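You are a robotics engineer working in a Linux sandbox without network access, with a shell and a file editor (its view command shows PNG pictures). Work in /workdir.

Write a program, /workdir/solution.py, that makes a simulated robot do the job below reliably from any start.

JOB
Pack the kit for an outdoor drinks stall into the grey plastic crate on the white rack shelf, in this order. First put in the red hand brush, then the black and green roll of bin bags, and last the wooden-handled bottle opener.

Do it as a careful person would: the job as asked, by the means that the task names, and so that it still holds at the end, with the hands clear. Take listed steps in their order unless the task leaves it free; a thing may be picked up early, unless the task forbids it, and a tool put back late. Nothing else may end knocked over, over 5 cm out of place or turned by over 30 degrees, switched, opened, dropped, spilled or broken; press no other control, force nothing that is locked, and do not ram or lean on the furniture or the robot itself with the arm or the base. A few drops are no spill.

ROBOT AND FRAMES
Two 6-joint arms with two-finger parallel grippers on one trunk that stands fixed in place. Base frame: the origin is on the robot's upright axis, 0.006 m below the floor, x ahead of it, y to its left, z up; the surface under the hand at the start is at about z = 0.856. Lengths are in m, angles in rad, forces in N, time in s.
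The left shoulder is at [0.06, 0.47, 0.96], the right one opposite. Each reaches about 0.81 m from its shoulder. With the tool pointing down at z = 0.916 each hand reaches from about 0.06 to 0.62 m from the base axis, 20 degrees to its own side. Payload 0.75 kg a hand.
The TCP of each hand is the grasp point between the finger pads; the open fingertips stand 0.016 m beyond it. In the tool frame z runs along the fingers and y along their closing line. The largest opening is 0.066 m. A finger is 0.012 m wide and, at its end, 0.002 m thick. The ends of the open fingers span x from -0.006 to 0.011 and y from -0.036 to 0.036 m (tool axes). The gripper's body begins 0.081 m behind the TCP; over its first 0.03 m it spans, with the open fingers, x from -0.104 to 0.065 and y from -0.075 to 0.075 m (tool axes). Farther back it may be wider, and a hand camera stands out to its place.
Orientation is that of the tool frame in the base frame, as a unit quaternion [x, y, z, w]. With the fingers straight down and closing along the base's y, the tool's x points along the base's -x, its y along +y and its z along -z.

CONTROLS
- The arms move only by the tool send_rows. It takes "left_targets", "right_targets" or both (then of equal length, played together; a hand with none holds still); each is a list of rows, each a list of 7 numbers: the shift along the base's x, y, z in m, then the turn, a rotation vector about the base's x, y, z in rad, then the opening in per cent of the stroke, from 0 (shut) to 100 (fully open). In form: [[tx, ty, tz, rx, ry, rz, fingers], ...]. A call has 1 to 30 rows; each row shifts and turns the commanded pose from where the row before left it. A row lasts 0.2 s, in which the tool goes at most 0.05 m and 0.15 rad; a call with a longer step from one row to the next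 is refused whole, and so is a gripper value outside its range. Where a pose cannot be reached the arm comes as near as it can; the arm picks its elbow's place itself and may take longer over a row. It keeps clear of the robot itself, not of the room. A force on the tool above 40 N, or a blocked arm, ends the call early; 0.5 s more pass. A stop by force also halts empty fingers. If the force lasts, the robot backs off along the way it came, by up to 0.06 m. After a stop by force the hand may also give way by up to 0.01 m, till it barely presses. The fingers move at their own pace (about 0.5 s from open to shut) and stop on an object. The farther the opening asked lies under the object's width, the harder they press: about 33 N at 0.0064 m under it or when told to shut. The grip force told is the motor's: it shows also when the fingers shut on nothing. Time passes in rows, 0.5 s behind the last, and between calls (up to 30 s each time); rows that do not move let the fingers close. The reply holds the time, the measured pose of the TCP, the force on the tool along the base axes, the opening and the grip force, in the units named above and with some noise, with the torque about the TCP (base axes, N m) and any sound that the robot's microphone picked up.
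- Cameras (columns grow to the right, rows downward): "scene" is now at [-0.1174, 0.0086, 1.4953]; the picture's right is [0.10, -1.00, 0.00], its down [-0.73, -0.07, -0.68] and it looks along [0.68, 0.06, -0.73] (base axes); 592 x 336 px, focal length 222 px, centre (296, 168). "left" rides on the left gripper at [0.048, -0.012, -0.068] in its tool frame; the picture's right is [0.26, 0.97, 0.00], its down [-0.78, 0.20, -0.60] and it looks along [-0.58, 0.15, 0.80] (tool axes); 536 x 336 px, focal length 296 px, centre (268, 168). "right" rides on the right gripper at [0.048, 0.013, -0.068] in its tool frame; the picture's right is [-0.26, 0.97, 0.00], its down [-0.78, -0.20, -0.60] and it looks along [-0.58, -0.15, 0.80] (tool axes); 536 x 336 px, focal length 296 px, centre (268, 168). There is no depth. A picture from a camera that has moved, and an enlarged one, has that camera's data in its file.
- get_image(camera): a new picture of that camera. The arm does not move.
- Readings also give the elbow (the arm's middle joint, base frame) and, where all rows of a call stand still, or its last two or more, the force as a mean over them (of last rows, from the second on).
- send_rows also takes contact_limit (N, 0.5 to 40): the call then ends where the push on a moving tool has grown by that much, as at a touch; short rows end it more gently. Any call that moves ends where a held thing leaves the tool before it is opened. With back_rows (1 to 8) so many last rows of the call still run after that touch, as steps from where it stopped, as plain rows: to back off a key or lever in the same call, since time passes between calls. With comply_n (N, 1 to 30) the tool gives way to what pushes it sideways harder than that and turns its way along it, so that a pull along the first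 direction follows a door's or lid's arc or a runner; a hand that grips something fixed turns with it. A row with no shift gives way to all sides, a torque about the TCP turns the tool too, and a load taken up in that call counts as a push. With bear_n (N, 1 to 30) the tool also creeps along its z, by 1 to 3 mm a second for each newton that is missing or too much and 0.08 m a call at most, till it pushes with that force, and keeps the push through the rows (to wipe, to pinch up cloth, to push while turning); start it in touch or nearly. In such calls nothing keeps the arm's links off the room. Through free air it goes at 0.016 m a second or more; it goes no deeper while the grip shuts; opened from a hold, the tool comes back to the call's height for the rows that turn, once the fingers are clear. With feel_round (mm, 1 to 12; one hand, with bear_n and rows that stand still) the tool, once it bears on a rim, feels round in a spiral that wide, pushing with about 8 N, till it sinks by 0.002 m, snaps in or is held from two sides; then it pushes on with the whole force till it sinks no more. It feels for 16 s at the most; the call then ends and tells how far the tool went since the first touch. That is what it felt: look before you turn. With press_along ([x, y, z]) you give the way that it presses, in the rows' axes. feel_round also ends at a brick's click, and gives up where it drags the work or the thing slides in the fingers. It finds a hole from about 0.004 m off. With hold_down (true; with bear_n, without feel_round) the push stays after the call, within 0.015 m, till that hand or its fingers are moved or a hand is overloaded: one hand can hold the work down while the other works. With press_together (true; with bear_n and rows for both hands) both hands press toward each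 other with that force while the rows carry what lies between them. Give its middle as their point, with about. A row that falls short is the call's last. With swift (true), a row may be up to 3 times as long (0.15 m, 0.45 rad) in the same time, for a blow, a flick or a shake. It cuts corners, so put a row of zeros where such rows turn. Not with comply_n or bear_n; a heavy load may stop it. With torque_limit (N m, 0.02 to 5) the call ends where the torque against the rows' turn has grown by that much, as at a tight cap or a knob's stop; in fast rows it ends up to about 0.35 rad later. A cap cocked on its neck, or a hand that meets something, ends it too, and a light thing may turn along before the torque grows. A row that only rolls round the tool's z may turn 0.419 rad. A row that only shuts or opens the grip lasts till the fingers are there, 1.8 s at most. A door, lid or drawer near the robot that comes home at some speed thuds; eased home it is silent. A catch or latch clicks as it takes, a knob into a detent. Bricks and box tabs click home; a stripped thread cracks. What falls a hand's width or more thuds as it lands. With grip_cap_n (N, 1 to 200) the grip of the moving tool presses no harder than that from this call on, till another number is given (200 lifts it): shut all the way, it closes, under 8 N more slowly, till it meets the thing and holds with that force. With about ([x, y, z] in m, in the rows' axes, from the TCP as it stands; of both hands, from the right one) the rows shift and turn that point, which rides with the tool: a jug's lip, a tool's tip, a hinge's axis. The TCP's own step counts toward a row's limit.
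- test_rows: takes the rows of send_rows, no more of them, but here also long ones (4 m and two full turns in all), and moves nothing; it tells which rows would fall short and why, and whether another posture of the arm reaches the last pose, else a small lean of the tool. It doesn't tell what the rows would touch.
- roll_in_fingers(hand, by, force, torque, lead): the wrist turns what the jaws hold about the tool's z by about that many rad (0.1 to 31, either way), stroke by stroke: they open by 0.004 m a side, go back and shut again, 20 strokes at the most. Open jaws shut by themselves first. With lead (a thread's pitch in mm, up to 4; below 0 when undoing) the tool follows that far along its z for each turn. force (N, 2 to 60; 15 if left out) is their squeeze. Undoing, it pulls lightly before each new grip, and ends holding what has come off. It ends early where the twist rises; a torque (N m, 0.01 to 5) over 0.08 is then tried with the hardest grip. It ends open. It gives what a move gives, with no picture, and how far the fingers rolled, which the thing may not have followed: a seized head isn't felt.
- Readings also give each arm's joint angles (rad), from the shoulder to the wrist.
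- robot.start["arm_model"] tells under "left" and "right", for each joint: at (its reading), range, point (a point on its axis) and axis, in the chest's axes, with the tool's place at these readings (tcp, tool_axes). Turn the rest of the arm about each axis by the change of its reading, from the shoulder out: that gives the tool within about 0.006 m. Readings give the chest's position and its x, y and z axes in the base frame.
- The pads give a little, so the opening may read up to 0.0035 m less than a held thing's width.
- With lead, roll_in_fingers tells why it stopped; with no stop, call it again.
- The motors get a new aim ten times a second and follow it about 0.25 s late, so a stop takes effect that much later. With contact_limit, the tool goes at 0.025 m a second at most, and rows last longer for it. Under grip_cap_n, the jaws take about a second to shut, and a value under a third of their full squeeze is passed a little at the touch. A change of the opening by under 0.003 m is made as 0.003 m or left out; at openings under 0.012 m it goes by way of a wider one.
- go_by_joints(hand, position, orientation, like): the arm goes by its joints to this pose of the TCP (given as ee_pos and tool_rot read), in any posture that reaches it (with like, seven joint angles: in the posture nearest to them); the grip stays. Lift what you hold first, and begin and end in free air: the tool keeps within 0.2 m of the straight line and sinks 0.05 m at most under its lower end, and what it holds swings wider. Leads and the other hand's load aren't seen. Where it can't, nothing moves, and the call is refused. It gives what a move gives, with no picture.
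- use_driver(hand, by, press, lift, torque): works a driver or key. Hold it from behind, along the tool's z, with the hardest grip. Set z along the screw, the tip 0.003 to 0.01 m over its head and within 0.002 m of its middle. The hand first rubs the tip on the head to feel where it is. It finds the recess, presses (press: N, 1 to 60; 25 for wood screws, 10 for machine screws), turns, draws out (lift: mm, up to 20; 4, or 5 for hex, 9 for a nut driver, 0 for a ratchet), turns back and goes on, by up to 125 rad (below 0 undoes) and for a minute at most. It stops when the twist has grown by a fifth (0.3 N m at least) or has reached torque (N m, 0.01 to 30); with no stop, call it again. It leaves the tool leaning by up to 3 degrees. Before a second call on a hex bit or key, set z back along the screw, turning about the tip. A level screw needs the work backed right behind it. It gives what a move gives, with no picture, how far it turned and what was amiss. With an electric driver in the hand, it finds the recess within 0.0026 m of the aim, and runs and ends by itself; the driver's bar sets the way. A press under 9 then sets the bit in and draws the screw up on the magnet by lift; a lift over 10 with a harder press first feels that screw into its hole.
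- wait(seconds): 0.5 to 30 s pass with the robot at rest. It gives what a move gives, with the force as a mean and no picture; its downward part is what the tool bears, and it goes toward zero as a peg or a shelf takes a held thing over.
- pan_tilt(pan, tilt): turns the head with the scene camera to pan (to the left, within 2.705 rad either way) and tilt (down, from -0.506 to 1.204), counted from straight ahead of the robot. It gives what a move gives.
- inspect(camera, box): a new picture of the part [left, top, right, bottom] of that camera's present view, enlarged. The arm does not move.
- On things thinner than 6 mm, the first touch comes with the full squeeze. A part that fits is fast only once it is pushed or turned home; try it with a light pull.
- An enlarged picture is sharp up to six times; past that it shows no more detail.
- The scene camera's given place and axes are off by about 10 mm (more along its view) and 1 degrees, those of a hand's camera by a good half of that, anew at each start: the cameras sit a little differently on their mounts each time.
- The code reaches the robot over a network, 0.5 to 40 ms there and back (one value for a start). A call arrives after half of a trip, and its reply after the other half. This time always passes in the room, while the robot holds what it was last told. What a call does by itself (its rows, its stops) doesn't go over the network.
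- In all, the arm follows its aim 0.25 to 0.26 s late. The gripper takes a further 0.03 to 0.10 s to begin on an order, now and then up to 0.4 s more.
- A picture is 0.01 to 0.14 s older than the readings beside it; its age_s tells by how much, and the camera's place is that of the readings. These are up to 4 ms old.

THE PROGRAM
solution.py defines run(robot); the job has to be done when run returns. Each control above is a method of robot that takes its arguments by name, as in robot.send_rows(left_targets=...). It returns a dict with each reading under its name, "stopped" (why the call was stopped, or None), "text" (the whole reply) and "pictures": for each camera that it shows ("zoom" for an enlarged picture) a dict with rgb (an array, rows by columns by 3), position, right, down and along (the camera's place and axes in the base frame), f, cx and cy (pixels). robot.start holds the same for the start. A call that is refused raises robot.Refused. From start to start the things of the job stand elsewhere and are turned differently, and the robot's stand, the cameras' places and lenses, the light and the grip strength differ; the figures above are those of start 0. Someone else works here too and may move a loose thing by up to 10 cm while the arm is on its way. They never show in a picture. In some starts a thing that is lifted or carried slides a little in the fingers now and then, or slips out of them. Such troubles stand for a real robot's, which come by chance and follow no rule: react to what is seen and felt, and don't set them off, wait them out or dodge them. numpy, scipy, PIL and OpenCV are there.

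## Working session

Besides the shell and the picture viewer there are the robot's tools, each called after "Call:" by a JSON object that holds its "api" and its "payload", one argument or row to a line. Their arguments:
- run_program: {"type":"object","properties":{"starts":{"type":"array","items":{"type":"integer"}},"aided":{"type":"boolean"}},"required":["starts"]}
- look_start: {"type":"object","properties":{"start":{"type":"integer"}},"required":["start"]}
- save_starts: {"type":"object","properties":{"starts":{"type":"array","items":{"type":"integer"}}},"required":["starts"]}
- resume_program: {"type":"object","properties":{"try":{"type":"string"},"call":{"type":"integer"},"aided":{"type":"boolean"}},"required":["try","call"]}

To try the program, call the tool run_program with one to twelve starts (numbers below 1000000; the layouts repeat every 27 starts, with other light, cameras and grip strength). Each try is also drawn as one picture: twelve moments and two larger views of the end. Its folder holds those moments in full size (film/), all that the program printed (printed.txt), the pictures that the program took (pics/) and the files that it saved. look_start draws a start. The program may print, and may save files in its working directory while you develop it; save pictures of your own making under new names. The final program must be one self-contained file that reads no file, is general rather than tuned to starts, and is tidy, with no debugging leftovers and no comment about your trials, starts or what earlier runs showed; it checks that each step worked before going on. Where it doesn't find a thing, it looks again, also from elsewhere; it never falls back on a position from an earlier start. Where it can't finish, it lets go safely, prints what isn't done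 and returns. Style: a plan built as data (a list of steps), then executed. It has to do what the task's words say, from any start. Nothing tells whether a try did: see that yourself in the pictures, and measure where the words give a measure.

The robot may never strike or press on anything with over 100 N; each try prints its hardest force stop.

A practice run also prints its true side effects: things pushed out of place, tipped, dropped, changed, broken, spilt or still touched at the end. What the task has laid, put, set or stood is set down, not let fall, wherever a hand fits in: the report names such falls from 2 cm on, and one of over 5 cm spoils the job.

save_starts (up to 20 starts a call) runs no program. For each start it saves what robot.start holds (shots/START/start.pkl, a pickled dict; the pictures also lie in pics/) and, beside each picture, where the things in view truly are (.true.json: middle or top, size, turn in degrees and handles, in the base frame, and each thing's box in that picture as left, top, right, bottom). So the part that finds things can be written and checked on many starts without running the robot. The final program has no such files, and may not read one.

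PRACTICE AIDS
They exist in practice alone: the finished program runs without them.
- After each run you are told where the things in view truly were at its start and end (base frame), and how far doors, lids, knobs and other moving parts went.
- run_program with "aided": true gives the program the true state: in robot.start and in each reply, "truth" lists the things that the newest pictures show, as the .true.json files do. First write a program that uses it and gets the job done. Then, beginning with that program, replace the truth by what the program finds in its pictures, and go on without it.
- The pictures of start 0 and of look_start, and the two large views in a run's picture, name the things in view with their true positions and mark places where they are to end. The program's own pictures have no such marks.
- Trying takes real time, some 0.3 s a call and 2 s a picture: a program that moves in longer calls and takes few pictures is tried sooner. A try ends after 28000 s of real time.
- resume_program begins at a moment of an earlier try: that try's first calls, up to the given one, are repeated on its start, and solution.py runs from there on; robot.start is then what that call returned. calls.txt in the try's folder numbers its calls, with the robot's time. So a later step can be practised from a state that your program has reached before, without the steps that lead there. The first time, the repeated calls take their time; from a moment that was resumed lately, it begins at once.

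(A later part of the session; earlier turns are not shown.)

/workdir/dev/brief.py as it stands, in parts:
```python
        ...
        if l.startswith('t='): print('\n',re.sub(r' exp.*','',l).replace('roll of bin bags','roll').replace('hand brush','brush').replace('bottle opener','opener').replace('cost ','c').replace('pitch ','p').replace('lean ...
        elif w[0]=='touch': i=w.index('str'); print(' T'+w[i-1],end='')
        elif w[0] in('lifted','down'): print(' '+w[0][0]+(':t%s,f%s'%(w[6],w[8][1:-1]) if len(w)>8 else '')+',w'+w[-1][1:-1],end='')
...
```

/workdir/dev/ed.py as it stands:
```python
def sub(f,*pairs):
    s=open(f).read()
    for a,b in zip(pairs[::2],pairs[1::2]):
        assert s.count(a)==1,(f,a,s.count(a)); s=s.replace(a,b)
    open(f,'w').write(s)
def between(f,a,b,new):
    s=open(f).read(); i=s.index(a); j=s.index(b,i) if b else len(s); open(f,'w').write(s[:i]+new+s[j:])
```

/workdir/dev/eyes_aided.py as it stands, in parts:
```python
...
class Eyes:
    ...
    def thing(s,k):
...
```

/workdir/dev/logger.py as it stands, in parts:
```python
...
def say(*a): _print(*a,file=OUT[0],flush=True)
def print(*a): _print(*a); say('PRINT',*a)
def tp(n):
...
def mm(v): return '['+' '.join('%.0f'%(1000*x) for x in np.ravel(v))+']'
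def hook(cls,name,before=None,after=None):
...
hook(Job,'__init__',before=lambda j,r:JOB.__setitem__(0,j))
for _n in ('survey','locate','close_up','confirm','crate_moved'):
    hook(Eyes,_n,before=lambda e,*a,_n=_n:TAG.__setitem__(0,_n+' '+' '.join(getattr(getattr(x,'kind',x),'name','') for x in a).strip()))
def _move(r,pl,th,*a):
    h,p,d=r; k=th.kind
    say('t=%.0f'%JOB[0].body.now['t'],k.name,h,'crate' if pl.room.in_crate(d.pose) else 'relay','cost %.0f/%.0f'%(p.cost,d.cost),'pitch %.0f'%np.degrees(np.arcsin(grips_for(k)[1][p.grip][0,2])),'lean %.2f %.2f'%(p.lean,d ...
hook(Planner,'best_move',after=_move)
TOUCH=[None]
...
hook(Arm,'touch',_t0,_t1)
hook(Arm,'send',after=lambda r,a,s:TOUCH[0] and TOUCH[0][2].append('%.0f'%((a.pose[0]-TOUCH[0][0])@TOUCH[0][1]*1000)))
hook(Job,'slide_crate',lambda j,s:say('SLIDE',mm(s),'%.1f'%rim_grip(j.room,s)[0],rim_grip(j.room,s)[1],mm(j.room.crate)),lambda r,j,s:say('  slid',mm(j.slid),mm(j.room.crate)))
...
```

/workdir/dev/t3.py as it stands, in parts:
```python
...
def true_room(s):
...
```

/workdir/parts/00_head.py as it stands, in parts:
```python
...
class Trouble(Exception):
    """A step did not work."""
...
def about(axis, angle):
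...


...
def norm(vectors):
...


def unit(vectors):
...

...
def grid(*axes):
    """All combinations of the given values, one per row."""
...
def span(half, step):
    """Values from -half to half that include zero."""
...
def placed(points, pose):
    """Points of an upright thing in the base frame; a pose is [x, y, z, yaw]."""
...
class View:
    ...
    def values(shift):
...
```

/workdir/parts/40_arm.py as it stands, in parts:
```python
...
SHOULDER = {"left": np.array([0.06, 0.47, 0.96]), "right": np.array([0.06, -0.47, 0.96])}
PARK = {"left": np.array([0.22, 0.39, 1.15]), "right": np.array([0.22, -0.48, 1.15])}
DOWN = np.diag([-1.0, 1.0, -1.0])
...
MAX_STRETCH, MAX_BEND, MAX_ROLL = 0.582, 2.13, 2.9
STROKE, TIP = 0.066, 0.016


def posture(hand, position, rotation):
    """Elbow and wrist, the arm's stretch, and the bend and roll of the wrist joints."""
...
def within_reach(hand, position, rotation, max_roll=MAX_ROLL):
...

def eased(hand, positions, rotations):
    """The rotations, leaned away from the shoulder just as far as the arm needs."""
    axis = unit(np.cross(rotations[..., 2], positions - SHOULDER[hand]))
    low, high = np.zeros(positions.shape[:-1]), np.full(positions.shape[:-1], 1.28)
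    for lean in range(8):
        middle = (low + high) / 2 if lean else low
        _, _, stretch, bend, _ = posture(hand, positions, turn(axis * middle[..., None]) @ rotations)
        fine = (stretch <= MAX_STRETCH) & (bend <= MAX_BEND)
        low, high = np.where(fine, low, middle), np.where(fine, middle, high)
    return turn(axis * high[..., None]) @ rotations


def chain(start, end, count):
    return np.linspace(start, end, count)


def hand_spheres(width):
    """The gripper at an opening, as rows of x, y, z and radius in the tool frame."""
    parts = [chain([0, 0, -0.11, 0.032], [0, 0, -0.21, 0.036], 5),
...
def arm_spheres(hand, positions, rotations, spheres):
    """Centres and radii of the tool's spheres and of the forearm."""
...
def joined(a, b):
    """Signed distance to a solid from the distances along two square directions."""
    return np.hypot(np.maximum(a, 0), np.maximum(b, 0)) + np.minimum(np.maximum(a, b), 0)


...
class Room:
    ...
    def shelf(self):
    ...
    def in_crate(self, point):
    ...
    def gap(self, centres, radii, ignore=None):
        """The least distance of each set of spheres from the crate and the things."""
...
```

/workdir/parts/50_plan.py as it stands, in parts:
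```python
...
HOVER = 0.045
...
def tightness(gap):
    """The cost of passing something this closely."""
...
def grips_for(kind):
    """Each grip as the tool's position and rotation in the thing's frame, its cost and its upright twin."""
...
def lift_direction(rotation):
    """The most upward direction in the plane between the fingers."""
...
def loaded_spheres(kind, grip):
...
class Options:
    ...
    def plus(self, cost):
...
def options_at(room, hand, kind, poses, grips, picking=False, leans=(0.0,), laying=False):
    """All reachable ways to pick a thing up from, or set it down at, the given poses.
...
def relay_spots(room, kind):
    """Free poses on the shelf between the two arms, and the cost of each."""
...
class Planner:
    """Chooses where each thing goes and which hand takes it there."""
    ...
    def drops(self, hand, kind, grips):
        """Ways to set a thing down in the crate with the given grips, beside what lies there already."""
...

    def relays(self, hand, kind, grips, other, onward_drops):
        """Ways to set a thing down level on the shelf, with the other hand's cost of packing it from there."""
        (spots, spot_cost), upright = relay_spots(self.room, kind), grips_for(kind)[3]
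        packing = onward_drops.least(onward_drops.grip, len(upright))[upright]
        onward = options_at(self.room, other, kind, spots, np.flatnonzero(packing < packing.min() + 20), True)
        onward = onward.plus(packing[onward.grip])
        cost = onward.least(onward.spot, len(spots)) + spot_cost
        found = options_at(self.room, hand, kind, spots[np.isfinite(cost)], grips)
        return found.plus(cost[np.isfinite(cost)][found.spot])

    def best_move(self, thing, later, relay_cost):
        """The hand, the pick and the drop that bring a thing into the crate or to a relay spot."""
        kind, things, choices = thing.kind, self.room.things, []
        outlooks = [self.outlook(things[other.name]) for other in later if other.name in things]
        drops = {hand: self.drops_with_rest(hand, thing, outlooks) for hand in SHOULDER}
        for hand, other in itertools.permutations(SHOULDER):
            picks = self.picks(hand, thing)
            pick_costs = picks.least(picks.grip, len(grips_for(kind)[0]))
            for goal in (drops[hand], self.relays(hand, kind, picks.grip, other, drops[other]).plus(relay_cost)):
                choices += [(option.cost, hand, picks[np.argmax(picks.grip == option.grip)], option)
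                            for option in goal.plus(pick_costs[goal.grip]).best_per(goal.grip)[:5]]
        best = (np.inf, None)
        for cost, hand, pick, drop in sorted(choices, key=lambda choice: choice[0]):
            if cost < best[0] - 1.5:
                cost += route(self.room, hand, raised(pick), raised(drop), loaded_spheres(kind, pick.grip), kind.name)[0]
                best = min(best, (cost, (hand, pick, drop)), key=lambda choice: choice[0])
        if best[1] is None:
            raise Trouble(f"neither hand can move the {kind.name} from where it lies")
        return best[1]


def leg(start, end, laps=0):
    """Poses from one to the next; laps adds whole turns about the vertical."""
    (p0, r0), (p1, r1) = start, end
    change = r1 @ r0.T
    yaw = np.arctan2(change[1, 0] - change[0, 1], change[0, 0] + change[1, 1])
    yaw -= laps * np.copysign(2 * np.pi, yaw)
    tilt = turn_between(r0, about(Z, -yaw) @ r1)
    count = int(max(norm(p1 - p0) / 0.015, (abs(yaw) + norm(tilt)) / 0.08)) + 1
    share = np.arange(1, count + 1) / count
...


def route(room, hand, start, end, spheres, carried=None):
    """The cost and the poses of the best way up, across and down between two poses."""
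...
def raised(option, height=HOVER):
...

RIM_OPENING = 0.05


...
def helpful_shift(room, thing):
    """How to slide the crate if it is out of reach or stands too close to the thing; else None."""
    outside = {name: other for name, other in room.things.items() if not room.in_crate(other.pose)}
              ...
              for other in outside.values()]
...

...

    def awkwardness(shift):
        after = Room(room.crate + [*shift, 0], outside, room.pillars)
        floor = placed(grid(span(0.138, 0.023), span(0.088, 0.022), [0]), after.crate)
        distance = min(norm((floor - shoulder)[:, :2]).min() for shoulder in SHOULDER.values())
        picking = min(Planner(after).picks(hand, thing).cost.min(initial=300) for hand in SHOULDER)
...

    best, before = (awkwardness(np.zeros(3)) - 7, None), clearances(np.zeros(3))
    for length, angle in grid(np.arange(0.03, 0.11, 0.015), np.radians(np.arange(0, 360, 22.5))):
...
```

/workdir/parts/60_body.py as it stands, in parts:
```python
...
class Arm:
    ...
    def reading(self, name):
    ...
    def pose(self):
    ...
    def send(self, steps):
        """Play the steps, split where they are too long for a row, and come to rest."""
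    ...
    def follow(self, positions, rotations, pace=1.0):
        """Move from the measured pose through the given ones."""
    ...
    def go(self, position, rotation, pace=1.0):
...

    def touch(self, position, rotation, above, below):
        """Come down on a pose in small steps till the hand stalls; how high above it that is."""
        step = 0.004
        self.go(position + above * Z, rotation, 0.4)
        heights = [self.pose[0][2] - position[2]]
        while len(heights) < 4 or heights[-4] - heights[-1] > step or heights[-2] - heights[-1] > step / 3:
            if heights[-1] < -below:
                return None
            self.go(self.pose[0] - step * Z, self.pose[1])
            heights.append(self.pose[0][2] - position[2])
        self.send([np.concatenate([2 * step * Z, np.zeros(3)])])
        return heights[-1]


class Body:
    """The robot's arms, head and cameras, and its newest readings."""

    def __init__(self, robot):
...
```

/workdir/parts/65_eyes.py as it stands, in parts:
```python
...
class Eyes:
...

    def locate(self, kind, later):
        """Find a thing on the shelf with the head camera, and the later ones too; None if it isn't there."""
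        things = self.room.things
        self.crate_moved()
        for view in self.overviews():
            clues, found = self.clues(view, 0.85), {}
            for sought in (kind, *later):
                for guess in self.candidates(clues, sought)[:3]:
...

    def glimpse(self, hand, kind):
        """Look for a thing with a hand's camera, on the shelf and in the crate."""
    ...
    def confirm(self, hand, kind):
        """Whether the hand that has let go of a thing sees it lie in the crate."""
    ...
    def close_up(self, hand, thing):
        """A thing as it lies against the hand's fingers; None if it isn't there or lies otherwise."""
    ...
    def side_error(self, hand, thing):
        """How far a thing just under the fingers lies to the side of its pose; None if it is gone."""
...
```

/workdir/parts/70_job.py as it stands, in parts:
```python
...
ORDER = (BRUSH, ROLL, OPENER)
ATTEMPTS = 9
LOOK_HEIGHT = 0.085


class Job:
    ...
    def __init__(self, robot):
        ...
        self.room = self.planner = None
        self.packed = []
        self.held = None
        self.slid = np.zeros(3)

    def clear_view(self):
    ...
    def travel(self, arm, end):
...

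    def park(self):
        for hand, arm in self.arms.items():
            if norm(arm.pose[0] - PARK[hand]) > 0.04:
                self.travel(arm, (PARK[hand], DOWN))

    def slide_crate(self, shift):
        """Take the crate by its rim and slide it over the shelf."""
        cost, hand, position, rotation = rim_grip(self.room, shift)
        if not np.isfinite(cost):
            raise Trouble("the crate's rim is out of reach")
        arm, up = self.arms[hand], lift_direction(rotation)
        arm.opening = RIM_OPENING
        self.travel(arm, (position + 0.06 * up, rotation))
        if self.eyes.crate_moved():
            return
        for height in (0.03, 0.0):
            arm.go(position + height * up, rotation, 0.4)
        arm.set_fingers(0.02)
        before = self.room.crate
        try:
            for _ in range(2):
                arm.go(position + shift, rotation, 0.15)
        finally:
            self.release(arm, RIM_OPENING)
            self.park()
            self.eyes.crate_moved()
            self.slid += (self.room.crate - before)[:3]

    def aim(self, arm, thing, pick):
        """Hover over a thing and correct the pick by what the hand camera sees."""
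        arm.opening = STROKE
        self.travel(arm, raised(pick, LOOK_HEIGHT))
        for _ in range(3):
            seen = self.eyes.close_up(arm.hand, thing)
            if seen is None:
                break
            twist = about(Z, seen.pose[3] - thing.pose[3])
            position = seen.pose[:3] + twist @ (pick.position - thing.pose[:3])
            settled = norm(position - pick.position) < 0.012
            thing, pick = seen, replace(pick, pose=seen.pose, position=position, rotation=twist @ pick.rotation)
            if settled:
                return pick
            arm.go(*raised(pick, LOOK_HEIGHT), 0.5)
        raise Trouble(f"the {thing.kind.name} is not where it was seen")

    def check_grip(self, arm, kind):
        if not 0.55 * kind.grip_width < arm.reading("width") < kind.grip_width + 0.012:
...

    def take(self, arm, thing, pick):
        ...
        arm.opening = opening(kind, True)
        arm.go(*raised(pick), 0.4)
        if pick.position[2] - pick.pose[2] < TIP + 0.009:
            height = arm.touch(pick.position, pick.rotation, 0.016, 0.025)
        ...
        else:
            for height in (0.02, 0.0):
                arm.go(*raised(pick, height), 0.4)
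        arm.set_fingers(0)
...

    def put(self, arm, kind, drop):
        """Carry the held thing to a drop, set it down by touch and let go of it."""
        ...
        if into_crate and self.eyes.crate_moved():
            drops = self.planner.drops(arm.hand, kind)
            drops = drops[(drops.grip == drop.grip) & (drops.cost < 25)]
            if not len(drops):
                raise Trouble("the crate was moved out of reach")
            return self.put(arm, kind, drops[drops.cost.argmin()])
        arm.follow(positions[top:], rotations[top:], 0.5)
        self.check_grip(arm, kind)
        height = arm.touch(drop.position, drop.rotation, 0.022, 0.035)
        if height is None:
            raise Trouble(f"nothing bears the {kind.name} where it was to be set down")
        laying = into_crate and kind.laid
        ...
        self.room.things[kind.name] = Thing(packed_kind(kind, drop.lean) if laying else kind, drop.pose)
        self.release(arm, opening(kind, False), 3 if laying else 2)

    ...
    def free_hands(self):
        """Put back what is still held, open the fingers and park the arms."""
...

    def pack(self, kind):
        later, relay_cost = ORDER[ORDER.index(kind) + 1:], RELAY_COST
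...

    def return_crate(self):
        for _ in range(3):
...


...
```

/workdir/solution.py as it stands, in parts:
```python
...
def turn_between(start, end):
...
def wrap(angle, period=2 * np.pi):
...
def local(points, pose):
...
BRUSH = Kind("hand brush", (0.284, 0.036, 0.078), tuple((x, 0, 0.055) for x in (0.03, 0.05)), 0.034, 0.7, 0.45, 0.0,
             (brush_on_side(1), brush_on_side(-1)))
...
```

```bash
cd /workdir && python3 - <<'E'
import sys; sys.path.insert(0,'dev')
from ed import *
P='parts/50_plan.py'
between(P,'    def relays(self','    def best_move','''    def relays(self, hand, kind, grips, other, packing):
        """Ways to set a thing down level on the shelf for the other hand, whose grips have packing costs."""
        spots, spot_cost = relay_spots(self.room, kind)
        onward = options_at(self.room, other, kind, spots, np.flatnonzero(packing < packing.min() + 20), True)
        cost = onward.plus(packing[onward.grip]).least(onward.spot, len(spots)) + spot_cost
        found = options_at(self.room, hand, kind, spots[np.isfinite(cost)], grips)
        return found.plus(cost[np.isfinite(cost)][found.spot])

''')
sub(P,'''            pick_costs = picks.least(picks.grip, len(grips_for(kind)[0]))
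''','''            pick_costs = picks.least(picks.grip, len(upright))
            packing = drops[other].least(drops[other].grip, len(upright))[upright]
''','other, drops[other]).plus','other, packing).plus','kind, things, choices = thing.kind, self.room.things, []','kind, things, upright, choices = thing.kind, self.room.things, grips_for(thing.kind)[3], []')
between(P,'        distance = min(norm((floor - shoulder)','    best, before = ','''        planner, least = Planner(after), 1000
        picks = {hand: planner.picks(hand, thing) for hand in SHOULDER}
        for picker, packer in sorted(itertools.product(SHOULDER, SHOULDER), key=lambda hands: len(set(hands))):
            distance = norm((floor - SHOULDER[packer])[:, :2]).min()
            cost = picks[picker].cost.min(initial=300) + min(np.exp((distance - 0.52) / 0.016), 300 * distance)
            if picker != packer and cost < least:
                few = np.where(grips_for(thing.kind)[2] < 1.3, 0, np.inf)
                relays = planner.relays(picker, thing.kind, picks[picker].grip[:6], packer, few)
                cost += max(relays.cost.min(initial=100) - 8, 0)
            least = min(least, cost)
        return least

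''')
sub(P,'outside, room.pillars)','outside, room.pillars, room.edge)','"""How to slide the crate if it is out of reach or stands too close to the thing; else None."""','"""How to slide the crate if it is out of reach or in the way of the hands; else None."""')
E
export OMP_NUM_THREADS=1 OPENBLAS_NUM_THREADS=1; python3 -c "
import sys; sys.path.insert(0,'dev')
from t3 import *
for s in (4,19,20,9,11,6,13,24,23):
    r=true_room(s); f=placed(grid(span(0.138, 0.023), span(0.088, 0.022), [0]), r.crate); print(s,mm(r.crate),mm(r.edge),[mm(t.pose) for t in r.things.values()],[mm(norm((f-h)[:,:2]).min()) for h in SHOULDER.values()])
"; time python3 dev/t3.py 4 6 9 11 12 13 19 20 22 23 24 1
```

```text
4 [555 52 840 244] [996 90 254] ['[278 153 840 -1379]', '[426 -332 840 1815]', '[314 -106 840 -1484]'] ['[499]', '[556]']
19 [647 164 856 1676] [999 50 343] ['[357 172 856 -925]', '[672 -241 856 1606]', '[415 -107 856 1222]'] ['[517]', '[708]']
20 [608 76 847 227] [1000 -30 229] ['[259 122 847 1396]', '[474 -392 847 593]', '[298 -246 847 1920]'] ['[520]', '[610]']
9 [656 98 852 2950] [994 110 261] ['[305 157 852 995]', '[500 -196 852 -2950]', '[315 -204 852 -1239]'] ['[543]', '[674]']
11 [605 135 843 2985] [1000 0 348] ['[337 292 843 -1518]', '[511 -199 843 908]', '[368 -100 843 -2164]'] ['[479]', '[669]']
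6 [608 116 852 -70] [996 -90 291] ['[326 186 852 1396]', '[468 -277 852 2391]', '[308 -84 852 1501]'] ['[489]', '[649]']
13 [562 122 842 -1623] [995 100 264] ['[283 192 842 -1117]', '[567 -249 842 2985]', '[300 -74 842 1292]'] ['[469]', '[613]']
24 [516 131 842 -1658] [996 90 250] ['[269 218 842 -1274]', '[512 -204 842 2548]', '[304 -36 842 -1484]'] ['[427]', '[591]']
23 [511 -30 848 -1536] [1000 10 240] ['[268 180 848 -1414]', '[466 -353 848 1414]', '[297 -88 848 -1850]'] ['[512]', '[474]']
6 br l> c23 p-10 l17/49 g25 | S[-32 32] | ba r~ c21 p0 l0/0 g30 e118@90 | ba l> c21 p-30 l26/0 g13 | op r~ c11 p0 l0/0 g36 e55@90 | op l> c20 p-30 l9/9 g3 18s
4 br l> c52 p20 l26/-49 g7 | ba r> c75 p30 l0/17 g-2 | op r~ c157 p-20 l9/0 g6 e36@67 | op r~ c159 p20 l9/0 g24 e36@67 | op r~ c174 p20 l9/0 g24 e36@67 | op r~ c189 p20 l9/0 g24 e36@67 | op r~ c204 p20 l9/0 g24 e36@67 21s
9 br l> c42 p-20 l0/32 g13 | ba r~ c31 p-10 l0/0 g34 e91@23 | ba l> c28 p-20 l0/-26 g9 | op r~ c14 p-10 l0/0 g35 e61@90 | op l> c12 p-20 l0/0 g7 9s
11 br l> c29 p30 l9/-37 g19 | S[0 75] | ba r~ c18 p0 l9/0 g46 e152@45 | ba l> c13 p40 l9/-17 g18 | op r~ c4 p0 l0/0 g44 e72@45 | op l> c2 p20 l0/0 g16 16s
12 br l> c39 p-20 l9/37 g14 | S[-55 23] | ba r~ c22 p-10 l0/0 g35 e105@0 | ba l> c20 p-20 l9/-34 g14 | op r~ c10 p10 l0/0 g59 e63@68 | op l> c13 p-10 l9/0 g7 15s
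19 br l> c44 p0 l0/-32 g23 | ba r~ c45 p30 l26/0 g45 e61@68 | ba l> c35 p20 l0/26 g9 | op r~ c18 p-10 l0/0 g35 e55@67 | op l> c15 p10 l0/9 g7 8s
13 br l> c13 p0 l0/-37 g25 | ba r~ c12 p-30 l0/0 g26 e66@68 | ba l> c6 p-20 l9/9 g27 | op r~ c6 p10 l0/0 g27 e63@68 | op l> c3 p10 l9/9 g20 17s
20 br l> c54 p-10 l0/37 g16 | ba r~ c44 p0 l0/0 g32 e93@23 | ba l> c41 p-30 l0/-26 g2 | op r~ c13 p0 l0/0 g47 e72@68 | op l> c11 p-20 l0/9 g6 9s
22 S[-75 0] | br l> c25 p0 l9/-43 g17 | S[28 -11] | ba r~ c57 p40 l0/0 g14 e52@45 | ba l> c48 p-10 l26/9 g2 | op r~ c24 p0 l0/0 g34 e52@90 | op l> c23 p-20 l9/26 g10 16s
23 br l~ c19 p-20 l17/0 g22 e61@68 | br l> c14 p-20 l17/-49 g18 | ba r> c9 p-20 l0/0 g23 | S[28 11] | op r~ c8 p-20 l9/0 g27 e60@68 | op l> c4 p-20 l9/-9 g22 26s
24 br l> c16 p10 l9/-43 g30 | S[69 -29] | ba r~ c17 p-30 l9/0 g22 e82@45 | ba l> c11 p-30 l0/17 g17 | op r~ c6 p10 l0/0 g42 e54@90 | op l> c3 p-20 l0/0 g18 20s
1 br l> c32 p-20 l26/49 g23 | ba r~ c23 p0 l0/0 g36 e93@23 | ba l> c21 p-20 l9/-34 g19 | op r~ c12 p0 l0/0 g62 e73@68 | op l> c10 p-20 l0/0 g5 9s
real	1m36.913s
user	3m0.401s
sys	0m4.716s
```

```bash
cd /workdir && python3 - <<'E'
import sys; sys.path.insert(0,'dev')
from ed import *
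between('parts/40_arm.py','def eased','def chain','''def eased(hand, positions, rotations):
    """The rotations, leaned away from the shoulder just as far as the arm needs."""
    def fine(at, frames):
        _, _, stretch, bend, _ = posture(hand, at, frames)
        return (stretch <= MAX_STRETCH) & (bend <= MAX_BEND)

    strained, result = ~fine(positions, rotations), rotations.copy()
    if strained.any():
        positions, rotations = positions[strained], rotations[strained]
        axis = unit(np.cross(rotations[:, :, 2], positions - SHOULDER[hand]))
        lean = np.full(len(positions), 1.28)
        for step in 0.64 / 2 ** np.arange(7):
            lean -= step * fine(positions, about(axis, lean - step) @ rotations)
        result[strained] = about(axis, lean) @ rotations
    return result


''')
sub('parts/40_arm.py','np.hypot(np.maximum(a, 0), np.maximum(b, 0))','np.sqrt(np.maximum(a, 0) ** 2 + np.maximum(b, 0) ** 2)')
P='parts/50_plan.py'
between(P,'    def best_move','def leg(','''    def best_move(self, name, moves):
        """The hand, the pick and the drop of the move that is best with its way counted in."""
        kind, best = self.room.things[name].kind, (np.inf, None)
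        for cost, hand, pick, drop in moves:
            if cost < best[0] - 1.5:
                cost += route(self.room, hand, raised(pick), raised(drop), loaded_spheres(kind, pick.grip), name)[0]
                best = min(best, (cost, (hand, pick, drop)), key=lambda choice: choice[0])
        if best[1] is None:
            raise Trouble(f"neither hand can move the {name} from where it lies")
        return best[1]


def least_cost(moves):
    return moves[0][0] if moves else np.inf


''')
sub(P,'Planner(after).best_move(kinds, relay_penalty)[0]','least_cost(Planner(after).moves(kinds, relay_penalty))','cost < 16 + 13 * len','cost < 12 + 13 * len')
sub('dev/t3.py','c,mv=pl.best_move(order[i:],rc);','mv=pl.moves(order[i:],rc); c=least_cost(mv);','h,p,d=mv;','h,p,d=pl.best_move(k.name,mv);')
E
export OMP_NUM_THREADS=1 OPENBLAS_NUM_THREADS=1; time SL=1 python3 dev/t3.py
```

```text
1 br l> c28 p-20 l26/49 g24 | ba r~ c23 p0 l0/0 g36 e93@23 | ba l> c21 p-20 l0/-34 g12 | op r~ c12 p0 l0/0 g62 e73@68 | op l> c9 p-20 l9/0 g5 13s
0 br l> c24 p-10 l9/-49 g11 | ba r~ c13 p0 l0/0 g34 e89@23 | ba l> c9 p-30 l9/9 g17 | op l> c3 p-20 l9/-9 g18 14s
3 br l> c34 p-10 l9/-43 g16 | ba r~ c30 p-20 l0/0 g32 e84@45 | ba l> c25 p20 l0/26 g9 | op r~ c11 p0 l0/0 g58 e93@67 | op l> c11 p10 l0/9 g4 16s
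2 br l> c18 p-10 l9/-43 g17 | ba r> c13 p30 l0/0 g14 | op r~ c6 p20 l0/0 g21 e68@68 | op l> c3 p20 l0/0 g20 20s
5 br l> c24 p20 l17/-49 g14 | ba r~ c15 p-20 l0/0 g21 e81@45 | ba l> c10 p-30 l0/-17 g19 | op r~ c5 p0 l0/0 g31 e61@68 | op l> c2 p-20 l0/-9 g21 22s
6 br l> c24 p-10 l17/49 g25 | ba r~ c20 p10 l0/0 g34 e121@68 | ba l> c16 p-30 l34/9 g17 | op l> c2 p-20 l0/0 g16 9s
7 br l> c27 p-30 l26/-43 g12 | ba r~ c16 p30 l9/0 g36 e56@68 | ba l> c9 p20 l9/-17 g18 | op r~ c5 p0 l0/0 g35 e60@90 | op l> c4 p-10 l9/17 g14 15s
8 br l> c25 p-10 l9/-49 g9 | ba r> c18 p-20 l0/9 g12 | op r~ c13 p0 l9/0 g18 e40@67 | op l> c4 p20 l9/-9 g14 19s
4 c93 S[57 57] | br l> c36 p0 l0/32 g27 | ba r~ c33 p-20 l0/0 g33 e52@90 | ba l> c27 p-20 l0/-26 g9 | op r~ c13 p0 l0/0 g40 e59@68 | op l> c10 p-20 l9/-9 g7 78s
9 br l> c31 p-30 l9/-32 g12 | ba r~ c22 p-10 l0/0 g34 e91@23 | ba l> c19 p-20 l9/17 g12 | op r~ c11 p-10 l0/0 g35 e61@68 | op l> c8 p-10 l9/9 g8 12s
10 br r> c17 p-20 l9/-32 g18 | ba r> c13 p-20 l9/26 g11 | op r> c6 p20 l9/0 g13 13s
12 br l> c35 p-20 l9/32 g25 | ba r~ c26 p-20 l0/0 g51 e103@0 | ba l> c23 p-20 l0/-26 g9 | op r~ c12 p0 l0/0 g83 e65@68 | op l> c9 p-20 l9/-9 g8 11s
11 br l> c48 p30 l9/-37 g19 | ba r~ c43 p10 l0/0 g25 e112@90 | ba l> c32 p-30 l34/9 g6 | op r~ c10 p-20 l0/0 g25 e52@68 | op l> c7 p-30 l9/9 g12 31s
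13 br l> c15 p0 l9/-43 g27 | ba r~ c13 p-30 l0/0 g26 e66@68 | ba l> c6 p-20 l9/9 g18 | op l> c3 p-10 l9/9 g22 17s
14 br l> c28 p-20 l9/37 g19 | ba r~ c26 p20 l0/0 g24 e54@45 | ba l> c19 p20 l0/26 g9 | op l> c8 p-20 l9/0 g7 9s
15 br l> c28 p-10 l26/-49 g23 | ba r> c21 p10 l0/17 g20 | op r~ c17 p30 l9/0 g22 e37@68 | op l> c5 p10 l9/9 g16 14s
16 br l> c25 p30 l9/37 g23 | ba r~ c15 p10 l0/0 g28 e64@68 | ba l> c10 p20 l9/-17 g18 | op r~ c5 p-10 l0/0 g34 e59@68 | op l> c3 p-10 l0/9 g10 21s
17 br l> c30 p-10 l17/49 g20 | ba r~ c25 p30 l0/0 g13 e83@0 | ba l> c14 p40 l0/-9 g12 | op r~ c7 p0 l0/0 g33 e61@45 | op l> c4 p30 l0/9 g16 13s
18 br l> c16 p-10 l9/-49 g10 | ba r> c9 p-30 l0/-9 g19 | op r~ c4 p0 l0/0 g54 e82@45 | op l> c4 p20 l0/9 g12 21s
19 br l> c44 p-10 l9/-43 g15 | ba r~ c40 p10 l26/0 g38 e59@45 | ba l> c30 p-20 l0/-26 g9 | op r~ c15 p20 l0/0 g52 e58@68 | op l> c12 p-10 l9/17 g10 31s
20 br l> c38 p-10 l0/37 g13 | ba r~ c33 p0 l0/0 g34 e92@45 | ba l> c30 p-20 l0/26 g9 | op r~ c15 p0 l0/0 g51 e71@68 | op l> c12 p0 l9/-9 g3 16s
21 br l> c16 p0 l17/-49 g23 | ba r> c12 p30 l0/0 g13 | op l> c4 p-20 l9/9 g14 14s
23 br r> c30 p-20 l17/-43 g20 | ba r> c22 p-20 l9/26 g21 | op r> c18 p-30 l9/-9 g6 13s
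22 c175 S[-80 0] | br l> c53 p0 l9/-43 g19 | ba r~ c48 p20 l0/0 g19 e112@90 | ba l> c42 p-30 l34/26 g7 | op r~ c13 p10 l0/0 g29 e52@68 | op l> c10 p-30 l9/0 g13 37s
25 br l> c18 p-20 l0/-32 g22 | ba r~ c14 p-20 l0/0 g29 e49@45 | ba l> c7 p-20 l0/0 g28 | op r> c5 p-20 l0/-9 g16 21s
26 br l> c21 p-10 l0/-37 g26 | ba r~ c19 p20 l0/0 g29 e81@22 | ba l> c15 p20 l9/-17 g18 | op r~ c12 p0 l0/0 g62 e79@68 | op l> c11 p-10 l9/9 g6 20s
24 c101 S[28 28] | br l> c19 p0 l0/-37 g30 | ba r~ c18 p0 l0/0 g31 e135@68 | ba l> c12 p-40 l9/0 g18 | op l> c6 p10 l9/-9 g14 82s
real	5m15.407s
user	9m44.847s
sys	0m8.798s
```

```bash
cd /workdir && python3 - <<'E'
import sys; sys.path.insert(0,'dev')
from ed import *
P='parts/50_plan.py'; J='parts/70_job.py'
sub(P,'''RIM_OPENING = 0.05
''','''def viewpoint(room, hand, positions, rotations, target, distance):
    """Of the given poses, the one from which the hand's camera sees a point best."""
    reached = eased(hand, positions, rotations)
    sight = target - positions - reached @ HAND_CAMERA
    cost = (norm(unit(sight) - reached @ HAND_SIGHT) / 0.15) ** 2 + (np.log(norm(sight) / distance) / 0.2) ** 2
    cost += norm(turn_between(rotations, reached)) + 10 * (1 + unit(sight)[:, 2])
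    cost += tightness(room.gap(*arm_spheres(hand, positions, reached, hand_spheres(STROKE))) - 0.01)
    best = np.where(within_reach(hand, positions, reached), cost, np.inf).argmin()
    return positions[best], reached[best]


def look_pose(room, hand, pick):
    """A pose above a pick that has the whole thing in the hand's view."""
    offsets = grid(span(0.12, 0.01), (0.06, 0.075, 0.09, 0.105))
    positions = pick.position + offsets @ [about(Z, pick.pose[3]) @ X, lift_direction(pick.rotation)]
    return viewpoint(room, hand, positions, np.repeat(pick.rotation[None], len(offsets), 0), pick.position, 0.2)


def lookout_pose(room, hand, target):
    """A pose above the crate's rim from which the hand looks down on a point of the shelf."""
    reach, yaw = grid(np.arange(0.2, 0.6, 0.03), span(2.7, 0.3)).T
    positions = SHOULDER[hand] + reach[:, None] * unit((target - SHOULDER[hand]) * [1, 1, 0])
    positions[:, 2] = room.shelf + 0.26
    return viewpoint(room, hand, positions, about(Z, yaw) @ DOWN, target, 0.35)


RIM_OPENING = 0.05
''')
sub('parts/40_arm.py','STROKE, TIP = 0.066, 0.016\n','STROKE, TIP = 0.066, 0.016\nHAND_CAMERA, HAND_SIGHT = np.array([0.048, 0, -0.068]), np.array([-0.48, 0, 0.877])\n')
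between('parts/60_body.py','    def touch(','\n\nclass Body','''    def touch(self, position, rotation, above, below):
        """Come down on a pose in small steps till the hand stalls; whether it did."""
        step = 0.004
        self.go(position + above * Z, rotation, 0.4)
        heights, forces = [self.pose[0][2]], [self.reading("force")[2]]
        while heights[-1] > position[2] - below:
            self.go(self.pose[0] - step * Z, self.pose[1])
            heights.append(self.pose[0][2])
            forces.append(self.reading("force")[2])
            stalled = len(heights) > 3 and heights[-4] - heights[-1] <= step
            if heights[-2] - heights[-1] <= step / 3 and (stalled or forces[-1] - min(forces[-3:]) > 18):
                self.send([np.concatenate([(2 if stalled else 1) * step * Z, np.zeros(3)])])
                return True
        return False
''')
sub(J,'ATTEMPTS = 9\nLOOK_HEIGHT = 0.085\n','ATTEMPTS = 14\nMAX_SLIDES = 4\n','        self.packed = []\n','','        self.slid = np.zeros(3)\n','        self.relays = self.slides = 0\n        self.slid = np.zeros(3)\n')
between(J,'    def park(','    def slide_crate','''    def park(self):
        for hand, arm in self.arms.items():
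            for tries_left in (2, 1, 0):
                try:
                    if norm(arm.pose[0] - PARK[hand]) > 0.04:
                        self.travel(arm, (PARK[hand], DOWN))
                except Trouble:
                    if not tries_left:
                        raise
                    position, rotation = arm.pose
                    arm.go(position - 0.03 * rotation[:, 2], rotation, 0.3)

    def find(self, kinds):
        """The first of the things, sought with the head camera and then with the hands' cameras."""
        room, last = self.room, self.room.things.get(kinds[0].name)
        thing = self.eyes.locate(kinds)
        places = [room.crate[:3], room.crate[:3] - 0.3 * Y, room.crate[:3] - 0.25 * X + 0.1 * Y]
        for place in ([last.pose[:3]] if last else []) + places:
            if thing is None:
                hand = min(SHOULDER, key=lambda side: norm(SHOULDER[side] - place))
                self.arms[hand].opening = STROKE
                self.travel(self.arms[hand], lookout_pose(room, hand, place))
                thing = self.eyes.glimpse(hand, kinds[0])
                self.park()
        if thing is None:
            raise Trouble(f"the {kinds[0].name} is nowhere to be seen")
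        return thing

''')
between(J,'    def aim(','    def check_grip','''    def aim(self, arm, thing, pick):
        """Bring the open fingers over a thing, and correct the pick by what the hand's camera sees."""
        arm.opening = STROKE
        self.travel(arm, look_pose(self.room, arm.hand, pick))
        seen = self.eyes.close_up(arm.hand, thing)
        if seen:
            twist = about(Z, seen.pose[3] - thing.pose[3])
            pick = replace(pick, position=seen.pose[:3] + twist @ (pick.position - thing.pose[:3]),
                           rotation=twist @ pick.rotation)
            arm.go(*raised(pick), 0.4)
            error = self.eyes.side_error(arm.hand, seen)
            if error is not None:
                return replace(pick, position=pick.position + error)
        raise Trouble(f"the {thing.kind.name} does not lie as it was seen")

''')
between(J,'        arm.go(*raised(pick), 0.4)\n        if pick','        else:\n            for height in (0.02','''        arm.go(*raised(pick, HOVER - 0.005), 0.4)
        if pick.position[2] - pick.pose[2] < TIP + 0.009:
            if not arm.touch(pick.position, pick.rotation, 0.016, 0.025):
                raise Trouble(f"the fingers found no shelf beside the {kind.name}")
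''')
sub(J,'''            drops = self.planner.drops(arm.hand, kind)
            drops = drops[(drops.grip == drop.grip) & (drops.cost < 25)]
''','''            drops = self.planner.drops(arm.hand, kind, [drop.grip])
            drops = drops[drops.cost < 25]
''','''        arm.follow(positions[top:], rotations[top:], 0.5)
''','''        onward = min(top + 2, len(positions) - 1)
        arm.follow(positions[onward:], rotations[onward:], 0.5)
''','''        height = arm.touch(drop.position, drop.rotation, 0.022, 0.035)
        if height is None:
''','''        if not arm.touch(drop.position, drop.rotation, 0.022, 0.035):
''','3 if laying else 2','3')
between(J,'    def pack(','    def return_crate','''    def advance(self, thing, kinds):
        """Make the next move towards packing a thing; whether it is seen in the crate after it."""
        moves = self.planner.moves(kinds, 15 * self.relays)
        shift = helpful_shift(self.room, kinds, least_cost(moves), 15 * self.relays) if self.slides < MAX_SLIDES else None
        if shift is not None:
            self.slides += 1
            self.slide_crate(shift)
            return False
        hand, pick, drop = self.planner.best_move(thing.kind.name, moves)
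        self.take(self.arms[hand], thing, pick)
        self.put(self.arms[hand], thing.kind, drop)
        if self.room.in_crate(self.room.things[thing.kind.name].pose):
            return self.eyes.confirm(hand, thing.kind)
        self.relays += 1
        return False

    def pack(self, kind):
        kinds, self.relays = ORDER[ORDER.index(kind):], 0
        for _ in range(ATTEMPTS):
            thing = self.find(kinds)
            try:
                packed = self.room.in_crate(thing.pose) or self.advance(thing, kinds)
            except Trouble as trouble:
                print(f"Looking again: {trouble}")
                packed = False
            self.free_hands()
            if packed:
                return
        raise Trouble(f"the {kind.name} is still outside the crate")

''')
sub('parts/65_eyes.py','''    def locate(self, kind, later):
        """Find a thing on the shelf with the head camera, and the later ones too; None if it isn't there."""
        things = self.room.things
''','''    def locate(self, kinds):
        """Find the things on the shelf with the head camera; the first of them, or None if it isn't there."""
        kind, things = kinds[0], self.room.things
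''','for sought in (kind, *later):','for sought in kinds:')
L='dev/logger.py'
between(L,"for _n in ('survey'","def _move",'''def _name(a):
    for x in a:
        x=x[0] if isinstance(x,tuple) else x; n=getattr(getattr(x,'kind',x),'name','')
        if n: return n
    return ''
def terr(t):
    n=t.kind.name
    if n not in TR: return mm(t.pose)
    p=tp(n); return '%s%.0f'%(mm(local(t.pose[:3],p)[:2]),np.degrees(wrap(t.pose[3]-p[3],np.pi if t.kind.rolls else 2*np.pi)))+(' k%d/%d'%(WAYS_OF_LYING[n].index(t.kind),TR[n]['tilt']) if n==BRUSH.name else '')
def _seen(r,n,a):
    TAG.pop(0)
    if n=='survey': say('SURVEY',mm((r.crate-tp('order crate'))[:3]) if TR else mm(r.crate),mm(r.edge[1:]))
    elif n=='crate_moved': r and say('  CRATE',mm((JOB[0].room.crate-tp('order crate'))[:2]) if TR else mm(JOB[0].room.crate))
    elif n=='confirm':
        k=a[1]; d=JOB[0].room.things[k.name]
        if not r: say('  UNCONFIRMED')
        if TR: t=TR[k.name]; say('  rest',mm(local(np.array(t['centre']),d.pose)),'%.0f'%np.degrees(wrap(np.radians(t['yaw'])-d.pose[3],np.pi)),'tilt',t['tilt'],'crate',mm(tp('order crate')-C0[0]))
    else: say('  eye',n[0].upper()+('NONE' if r is None else '%.0f'%(1000*norm(r)) if n=='side_error' else terr(r)))
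    if n=='locate' and TR: C0[0]=tp('order crate')
C0=[None]
for _n in ('survey','locate','close_up','confirm','crate_moved','side_error','glimpse'):
    hook(Eyes,_n,lambda e,*a,_n=_n:TAG.insert(0,_n+' '+_name(a)),lambda r,e,*a,_n=_n:_seen(r,_n,a))
hook(Eyes,'examined',lambda e,g:TAG.insert(0,'examined '+g.kind.name),lambda r,e,g:(TAG.pop(0),r or say('  REJ',g.kind.name[:4],terr(g))))
''')
sub(L,'h,p,d=r; k=th.kind','h,p,d=r; k=pl.room.things[th].kind',"%(p.lean,d.lean)","%(abs(np.arcsin(grips_for(k)[1][p.grip][2,1])),d.lean)",
"TOUCH[0][2].append('%.0f'%((a.pose[0]-TOUCH[0][0])@TOUCH[0][1]*1000))","TOUCH[0][2].append('%.0f(%.0f)'%((a.pose[0]-TOUCH[0][0])@TOUCH[0][1]*1000,a.reading('force')[2]))")
sub('dev/brief.py',"print(' T'+w[i-1],end='')","print(' T'+w[i-2],end='')\n        elif w[0]=='eye': print(' '+' '.join(w[1:]),end='')")
E
cat > dev/build.sh <<'E'
cd /workdir; cat parts/*.py dev/logger.py "$@" > solution.py; python3 -c "import solution" && echo built
E
sh dev/build.sh
```

```text
built
```

Call:
{"api": "run_program", "payload": {
  "starts": [81,85,91,104],
  "aided": true
}}

```text
start 81: the program ran to its end; ended at 291 s after 176 calls; force stops 0; side effects: none; picture: runs/013_start81/film.png
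truly, at the start (base frame, m): hand brush middle [0.264, 0.177, 0.895], turned -43.0 degrees; order crate middle [0.596, 0.104, 0.941], turned 94.0 degrees; roll of bin bags middle [0.533, -0.225, 0.883], turned 177.0 degrees; bottle opener middle [0.318, -0.023, 0.863], turned 176.0 degrees; right curtain middle [0.516, 0.534, 1.215], slid to 0.6446 (shut 0.0, open 0.806); bean packet middle [0.522, 0.401, 0.916], turned -89.0 degrees; ring pull middle [0.634, -0.59, 1.02], turned to -0.0 degrees (shut 0.0, open 85.0); ring pull middle [0.612, -0.688, 1.02], turned to -0.0 degrees (shut 0.0, open 85.0); wheat beer can middle [0.635, -0.591, 0.94], turned -101.0 degrees; wheat beer can middle [0.613, -0.688, 0.94], turned -109.0 degrees
truly, at the end (base frame, m): hand brush middle [0.663, 0.104, 0.886], turned 92.0 degrees; order crate middle [0.595, 0.104, 0.941], turned 94.0 degrees; roll of bin bags middle [0.557, 0.044, 0.893], turned -59.0 degrees; bottle opener middle [0.583, 0.186, 0.875], turned 106.0 degrees; right curtain middle [0.516, 0.534, 1.215], slid to 0.6446 (shut 0.0, open 0.806); bean packet middle [0.522, 0.401, 0.916], turned -89.0 degrees
truly, parts that move: right curtain slides from 0 (shut) to 806 (open) mm: 644.6 at the start, 644.6 to 644.6 on the way, 644.6 at the end; ring pull turns from 0 (shut) to 85 (open) degrees: -0 at the start, -0 to -0 on the way, -0 at the end; ring pull turns from 0 (shut) to 85 (open) degrees: -0 at the start, -0 to -0 on the way, -0 at the end; ring pull turns from 0 (shut) to 85 (open) degrees: -0 at the start, -0 to -0 on the way, -0 at the end
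Looking again: stopped in row 9 (right hand): the held thing left the tool; the commanded pose is now the measured one
The brush, the bin bags and the opener are in the crate.

start 85: the program ran to its end; ended at 315 s after 119 calls; force stops 0; side effects: none; picture: runs/013_start85/film.png
truly, at the start (base frame, m): hand brush middle [0.278, 0.153, 0.879], turned -79.0 degrees; order crate middle [0.555, 0.052, 0.925], turned 14.0 degrees; roll of bin bags middle [0.426, -0.332, 0.867], turned 104.0 degrees; bottle opener middle [0.314, -0.106, 0.847], turned -85.0 degrees; right curtain middle [0.461, 0.528, 1.199], slid to 0.6446 (shut 0.0, open 0.806); bean packet middle [0.478, 0.396, 0.9], turned -85.0 degrees
truly, at the end (base frame, m): hand brush middle [0.278, 0.153, 0.879], turned -79.0 degrees; order crate middle [0.56, 0.061, 0.925], turned 12.0 degrees; roll of bin bags middle [0.426, -0.332, 0.867], turned 104.0 degrees; bottle opener middle [0.314, -0.106, 0.847], turned -85.0 degrees; right curtain middle [0.461, 0.528, 1.199], slid to 0.6446 (shut 0.0, open 0.806); bean packet middle [0.478, 0.396, 0.9], turned -85.0 degrees
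truly, parts that move: right curtain slides from 0 (shut) to 806 (open) mm: 644.6 at the start, 644.6 to 644.6 on the way, 644.6 at the end
Looking again: the hand brush does not lie as it was seen
Looking again: the hand brush does not lie as it was seen
Looking again: the hand brush does not lie as it was seen
Looking again: the hand brush does not lie as it was seen
Looking again: the hand brush does not lie as it was seen
Looking again: the hand brush does not lie as it was seen
Looking again: the hand brush does not lie as it was seen
Looking again: the hand brush does not lie as it was seen
Looking again: the hand brush does not lie as it was seen
Looking again: the hand brush does not lie as it was seen
Looking again: the hand brush does not lie as it was seen
Looking again: the hand brush does not lie as it was seen
Looking again: the hand brush does not lie as it was seen
Stopped: the hand brush is still outside the crate. Not done: put the hand brush into the crate; put the roll of bin bags into the crate; put the bottle opener into the crate; leave the crate in its place

start 91: the program ran to its end; ended at 337 s after 211 calls; force stops 0; side effects: opener on the floor; opener was dropped, not set down; bottle opener was let fall 85 cm into its place; picture: runs/013_start91/film.png
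truly, at the start (base frame, m): hand brush middle [0.331, 0.087, 0.887], turned -105.0 degrees; order crate middle [0.549, -0.03, 0.933], turned -99.0 degrees; roll of bin bags middle [0.345, -0.453, 0.874], turned -108.0 degrees; bottle opener middle [0.304, -0.121, 0.855], turned 72.0 degrees; right curtain middle [0.579, 0.42, 1.207], slid to 0.6446 (shut 0.0, open 0.806); bean packet middle [0.569, 0.287, 0.908], turned -96.0 degrees
truly, at the end (base frame, m): hand brush middle [0.495, 0.017, 0.878], turned -86.0 degrees; order crate middle [0.549, -0.03, 0.933], turned -99.0 degrees; roll of bin bags middle [0.625, -0.098, 0.886], turned 84.0 degrees; bottle opener middle [0.334, -0.006, 0.005], turned -87.0 degrees; right curtain middle [0.579, 0.42, 1.207], slid to 0.6446 (shut 0.0, open 0.806); ring pull middle [0.559, -0.71, 1.012], turned to -0.0 degrees (shut 0.0, open 85.0); bean packet middle [0.569, 0.287, 0.908], turned -96.0 degrees
truly, parts that move: right curtain slides from 0 (shut) to 806 (open) mm: 644.6 at the start, 644.6 to 644.6 on the way, 644.6 at the end; ring pull turns from 0 (shut) to 85 (open) degrees: -0 at the start, -0 to -0 on the way, -0 at the end; ring pull turns from 0 (shut) to 85 (open) degrees: -0 at the start, -0 to -0 on the way, -0 at the end; ring pull turns from 0 (shut) to 85 (open) degrees: -0 at the start, -0 to -0 on the way, -0 at the end
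Looking again: stopped in row 12 (right hand): the held thing left the tool; the commanded pose is now the measured one
Looking again: stopped in row 10 (right hand): the held thing left the tool; the commanded pose is now the measured one
Looking again: stopped in row 5 (left hand): the held thing left the tool; the commanded pose is now the measured one
Stopped: the bottle opener is nowhere to be seen. Not done: put the bottle opener into the crate; leave the crate in its place

start 104: the program ran to its end; ended at 198 s after 115 calls; force stops 0; side effects: none; picture: runs/013_start104/film.png
truly, at the start (base frame, m): hand brush middle [0.268, 0.18, 0.887], turned -81.0 degrees; order crate middle [0.511, -0.03, 0.933], turned -88.0 degrees; roll of bin bags middle [0.467, -0.353, 0.874], turned 81.0 degrees; bottle opener middle [0.297, -0.087, 0.855], turned -106.0 degrees; right curtain middle [0.487, 0.544, 1.207], slid to 0.6446 (shut 0.0, open 0.806); bean packet middle [0.493, 0.411, 0.908], turned -89.0 degrees; bean packet middle [0.493, 0.411, 0.763], turned -83.0 degrees
truly, at the end (base frame, m): hand brush middle [0.434, -0.041, 0.878], turned -87.0 degrees; order crate middle [0.511, -0.03, 0.933], turned -88.0 degrees; roll of bin bags middle [0.596, -0.053, 0.885], turned -86.0 degrees; bottle opener middle [0.521, -0.083, 0.867], turned -88.0 degrees; right curtain middle [0.487, 0.544, 1.207], slid to 0.6446 (shut 0.0, open 0.806); bean packet middle [0.493, 0.411, 0.908], turned -89.0 degrees; ring pull middle [0.603, -0.581, 1.011], turned to -0.0 degrees (shut 0.0, open 85.0); ring pull middle [0.581, -0.678, 1.011], turned to -0.0 degrees (shut 0.0, open 85.0)
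truly, parts that move: right curtain slides from 0 (shut) to 806 (open) mm: 644.6 at the start, 644.6 to 644.6 on the way, 644.6 at the end; ring pull turns from 0 (shut) to 85 (open) degrees: -0 at the start, -0 to -0 on the way, -0 at the end; ring pull turns from 0 (shut) to 85 (open) degrees: -0 at the start, -0 to -0 on the way, -0 at the end; ring pull turns from 0 (shut) to 85 (open) degrees: -0 at the start, -0 to -0 on the way, -0 at the end
The brush, the bin bags and the opener are in the crate.
```

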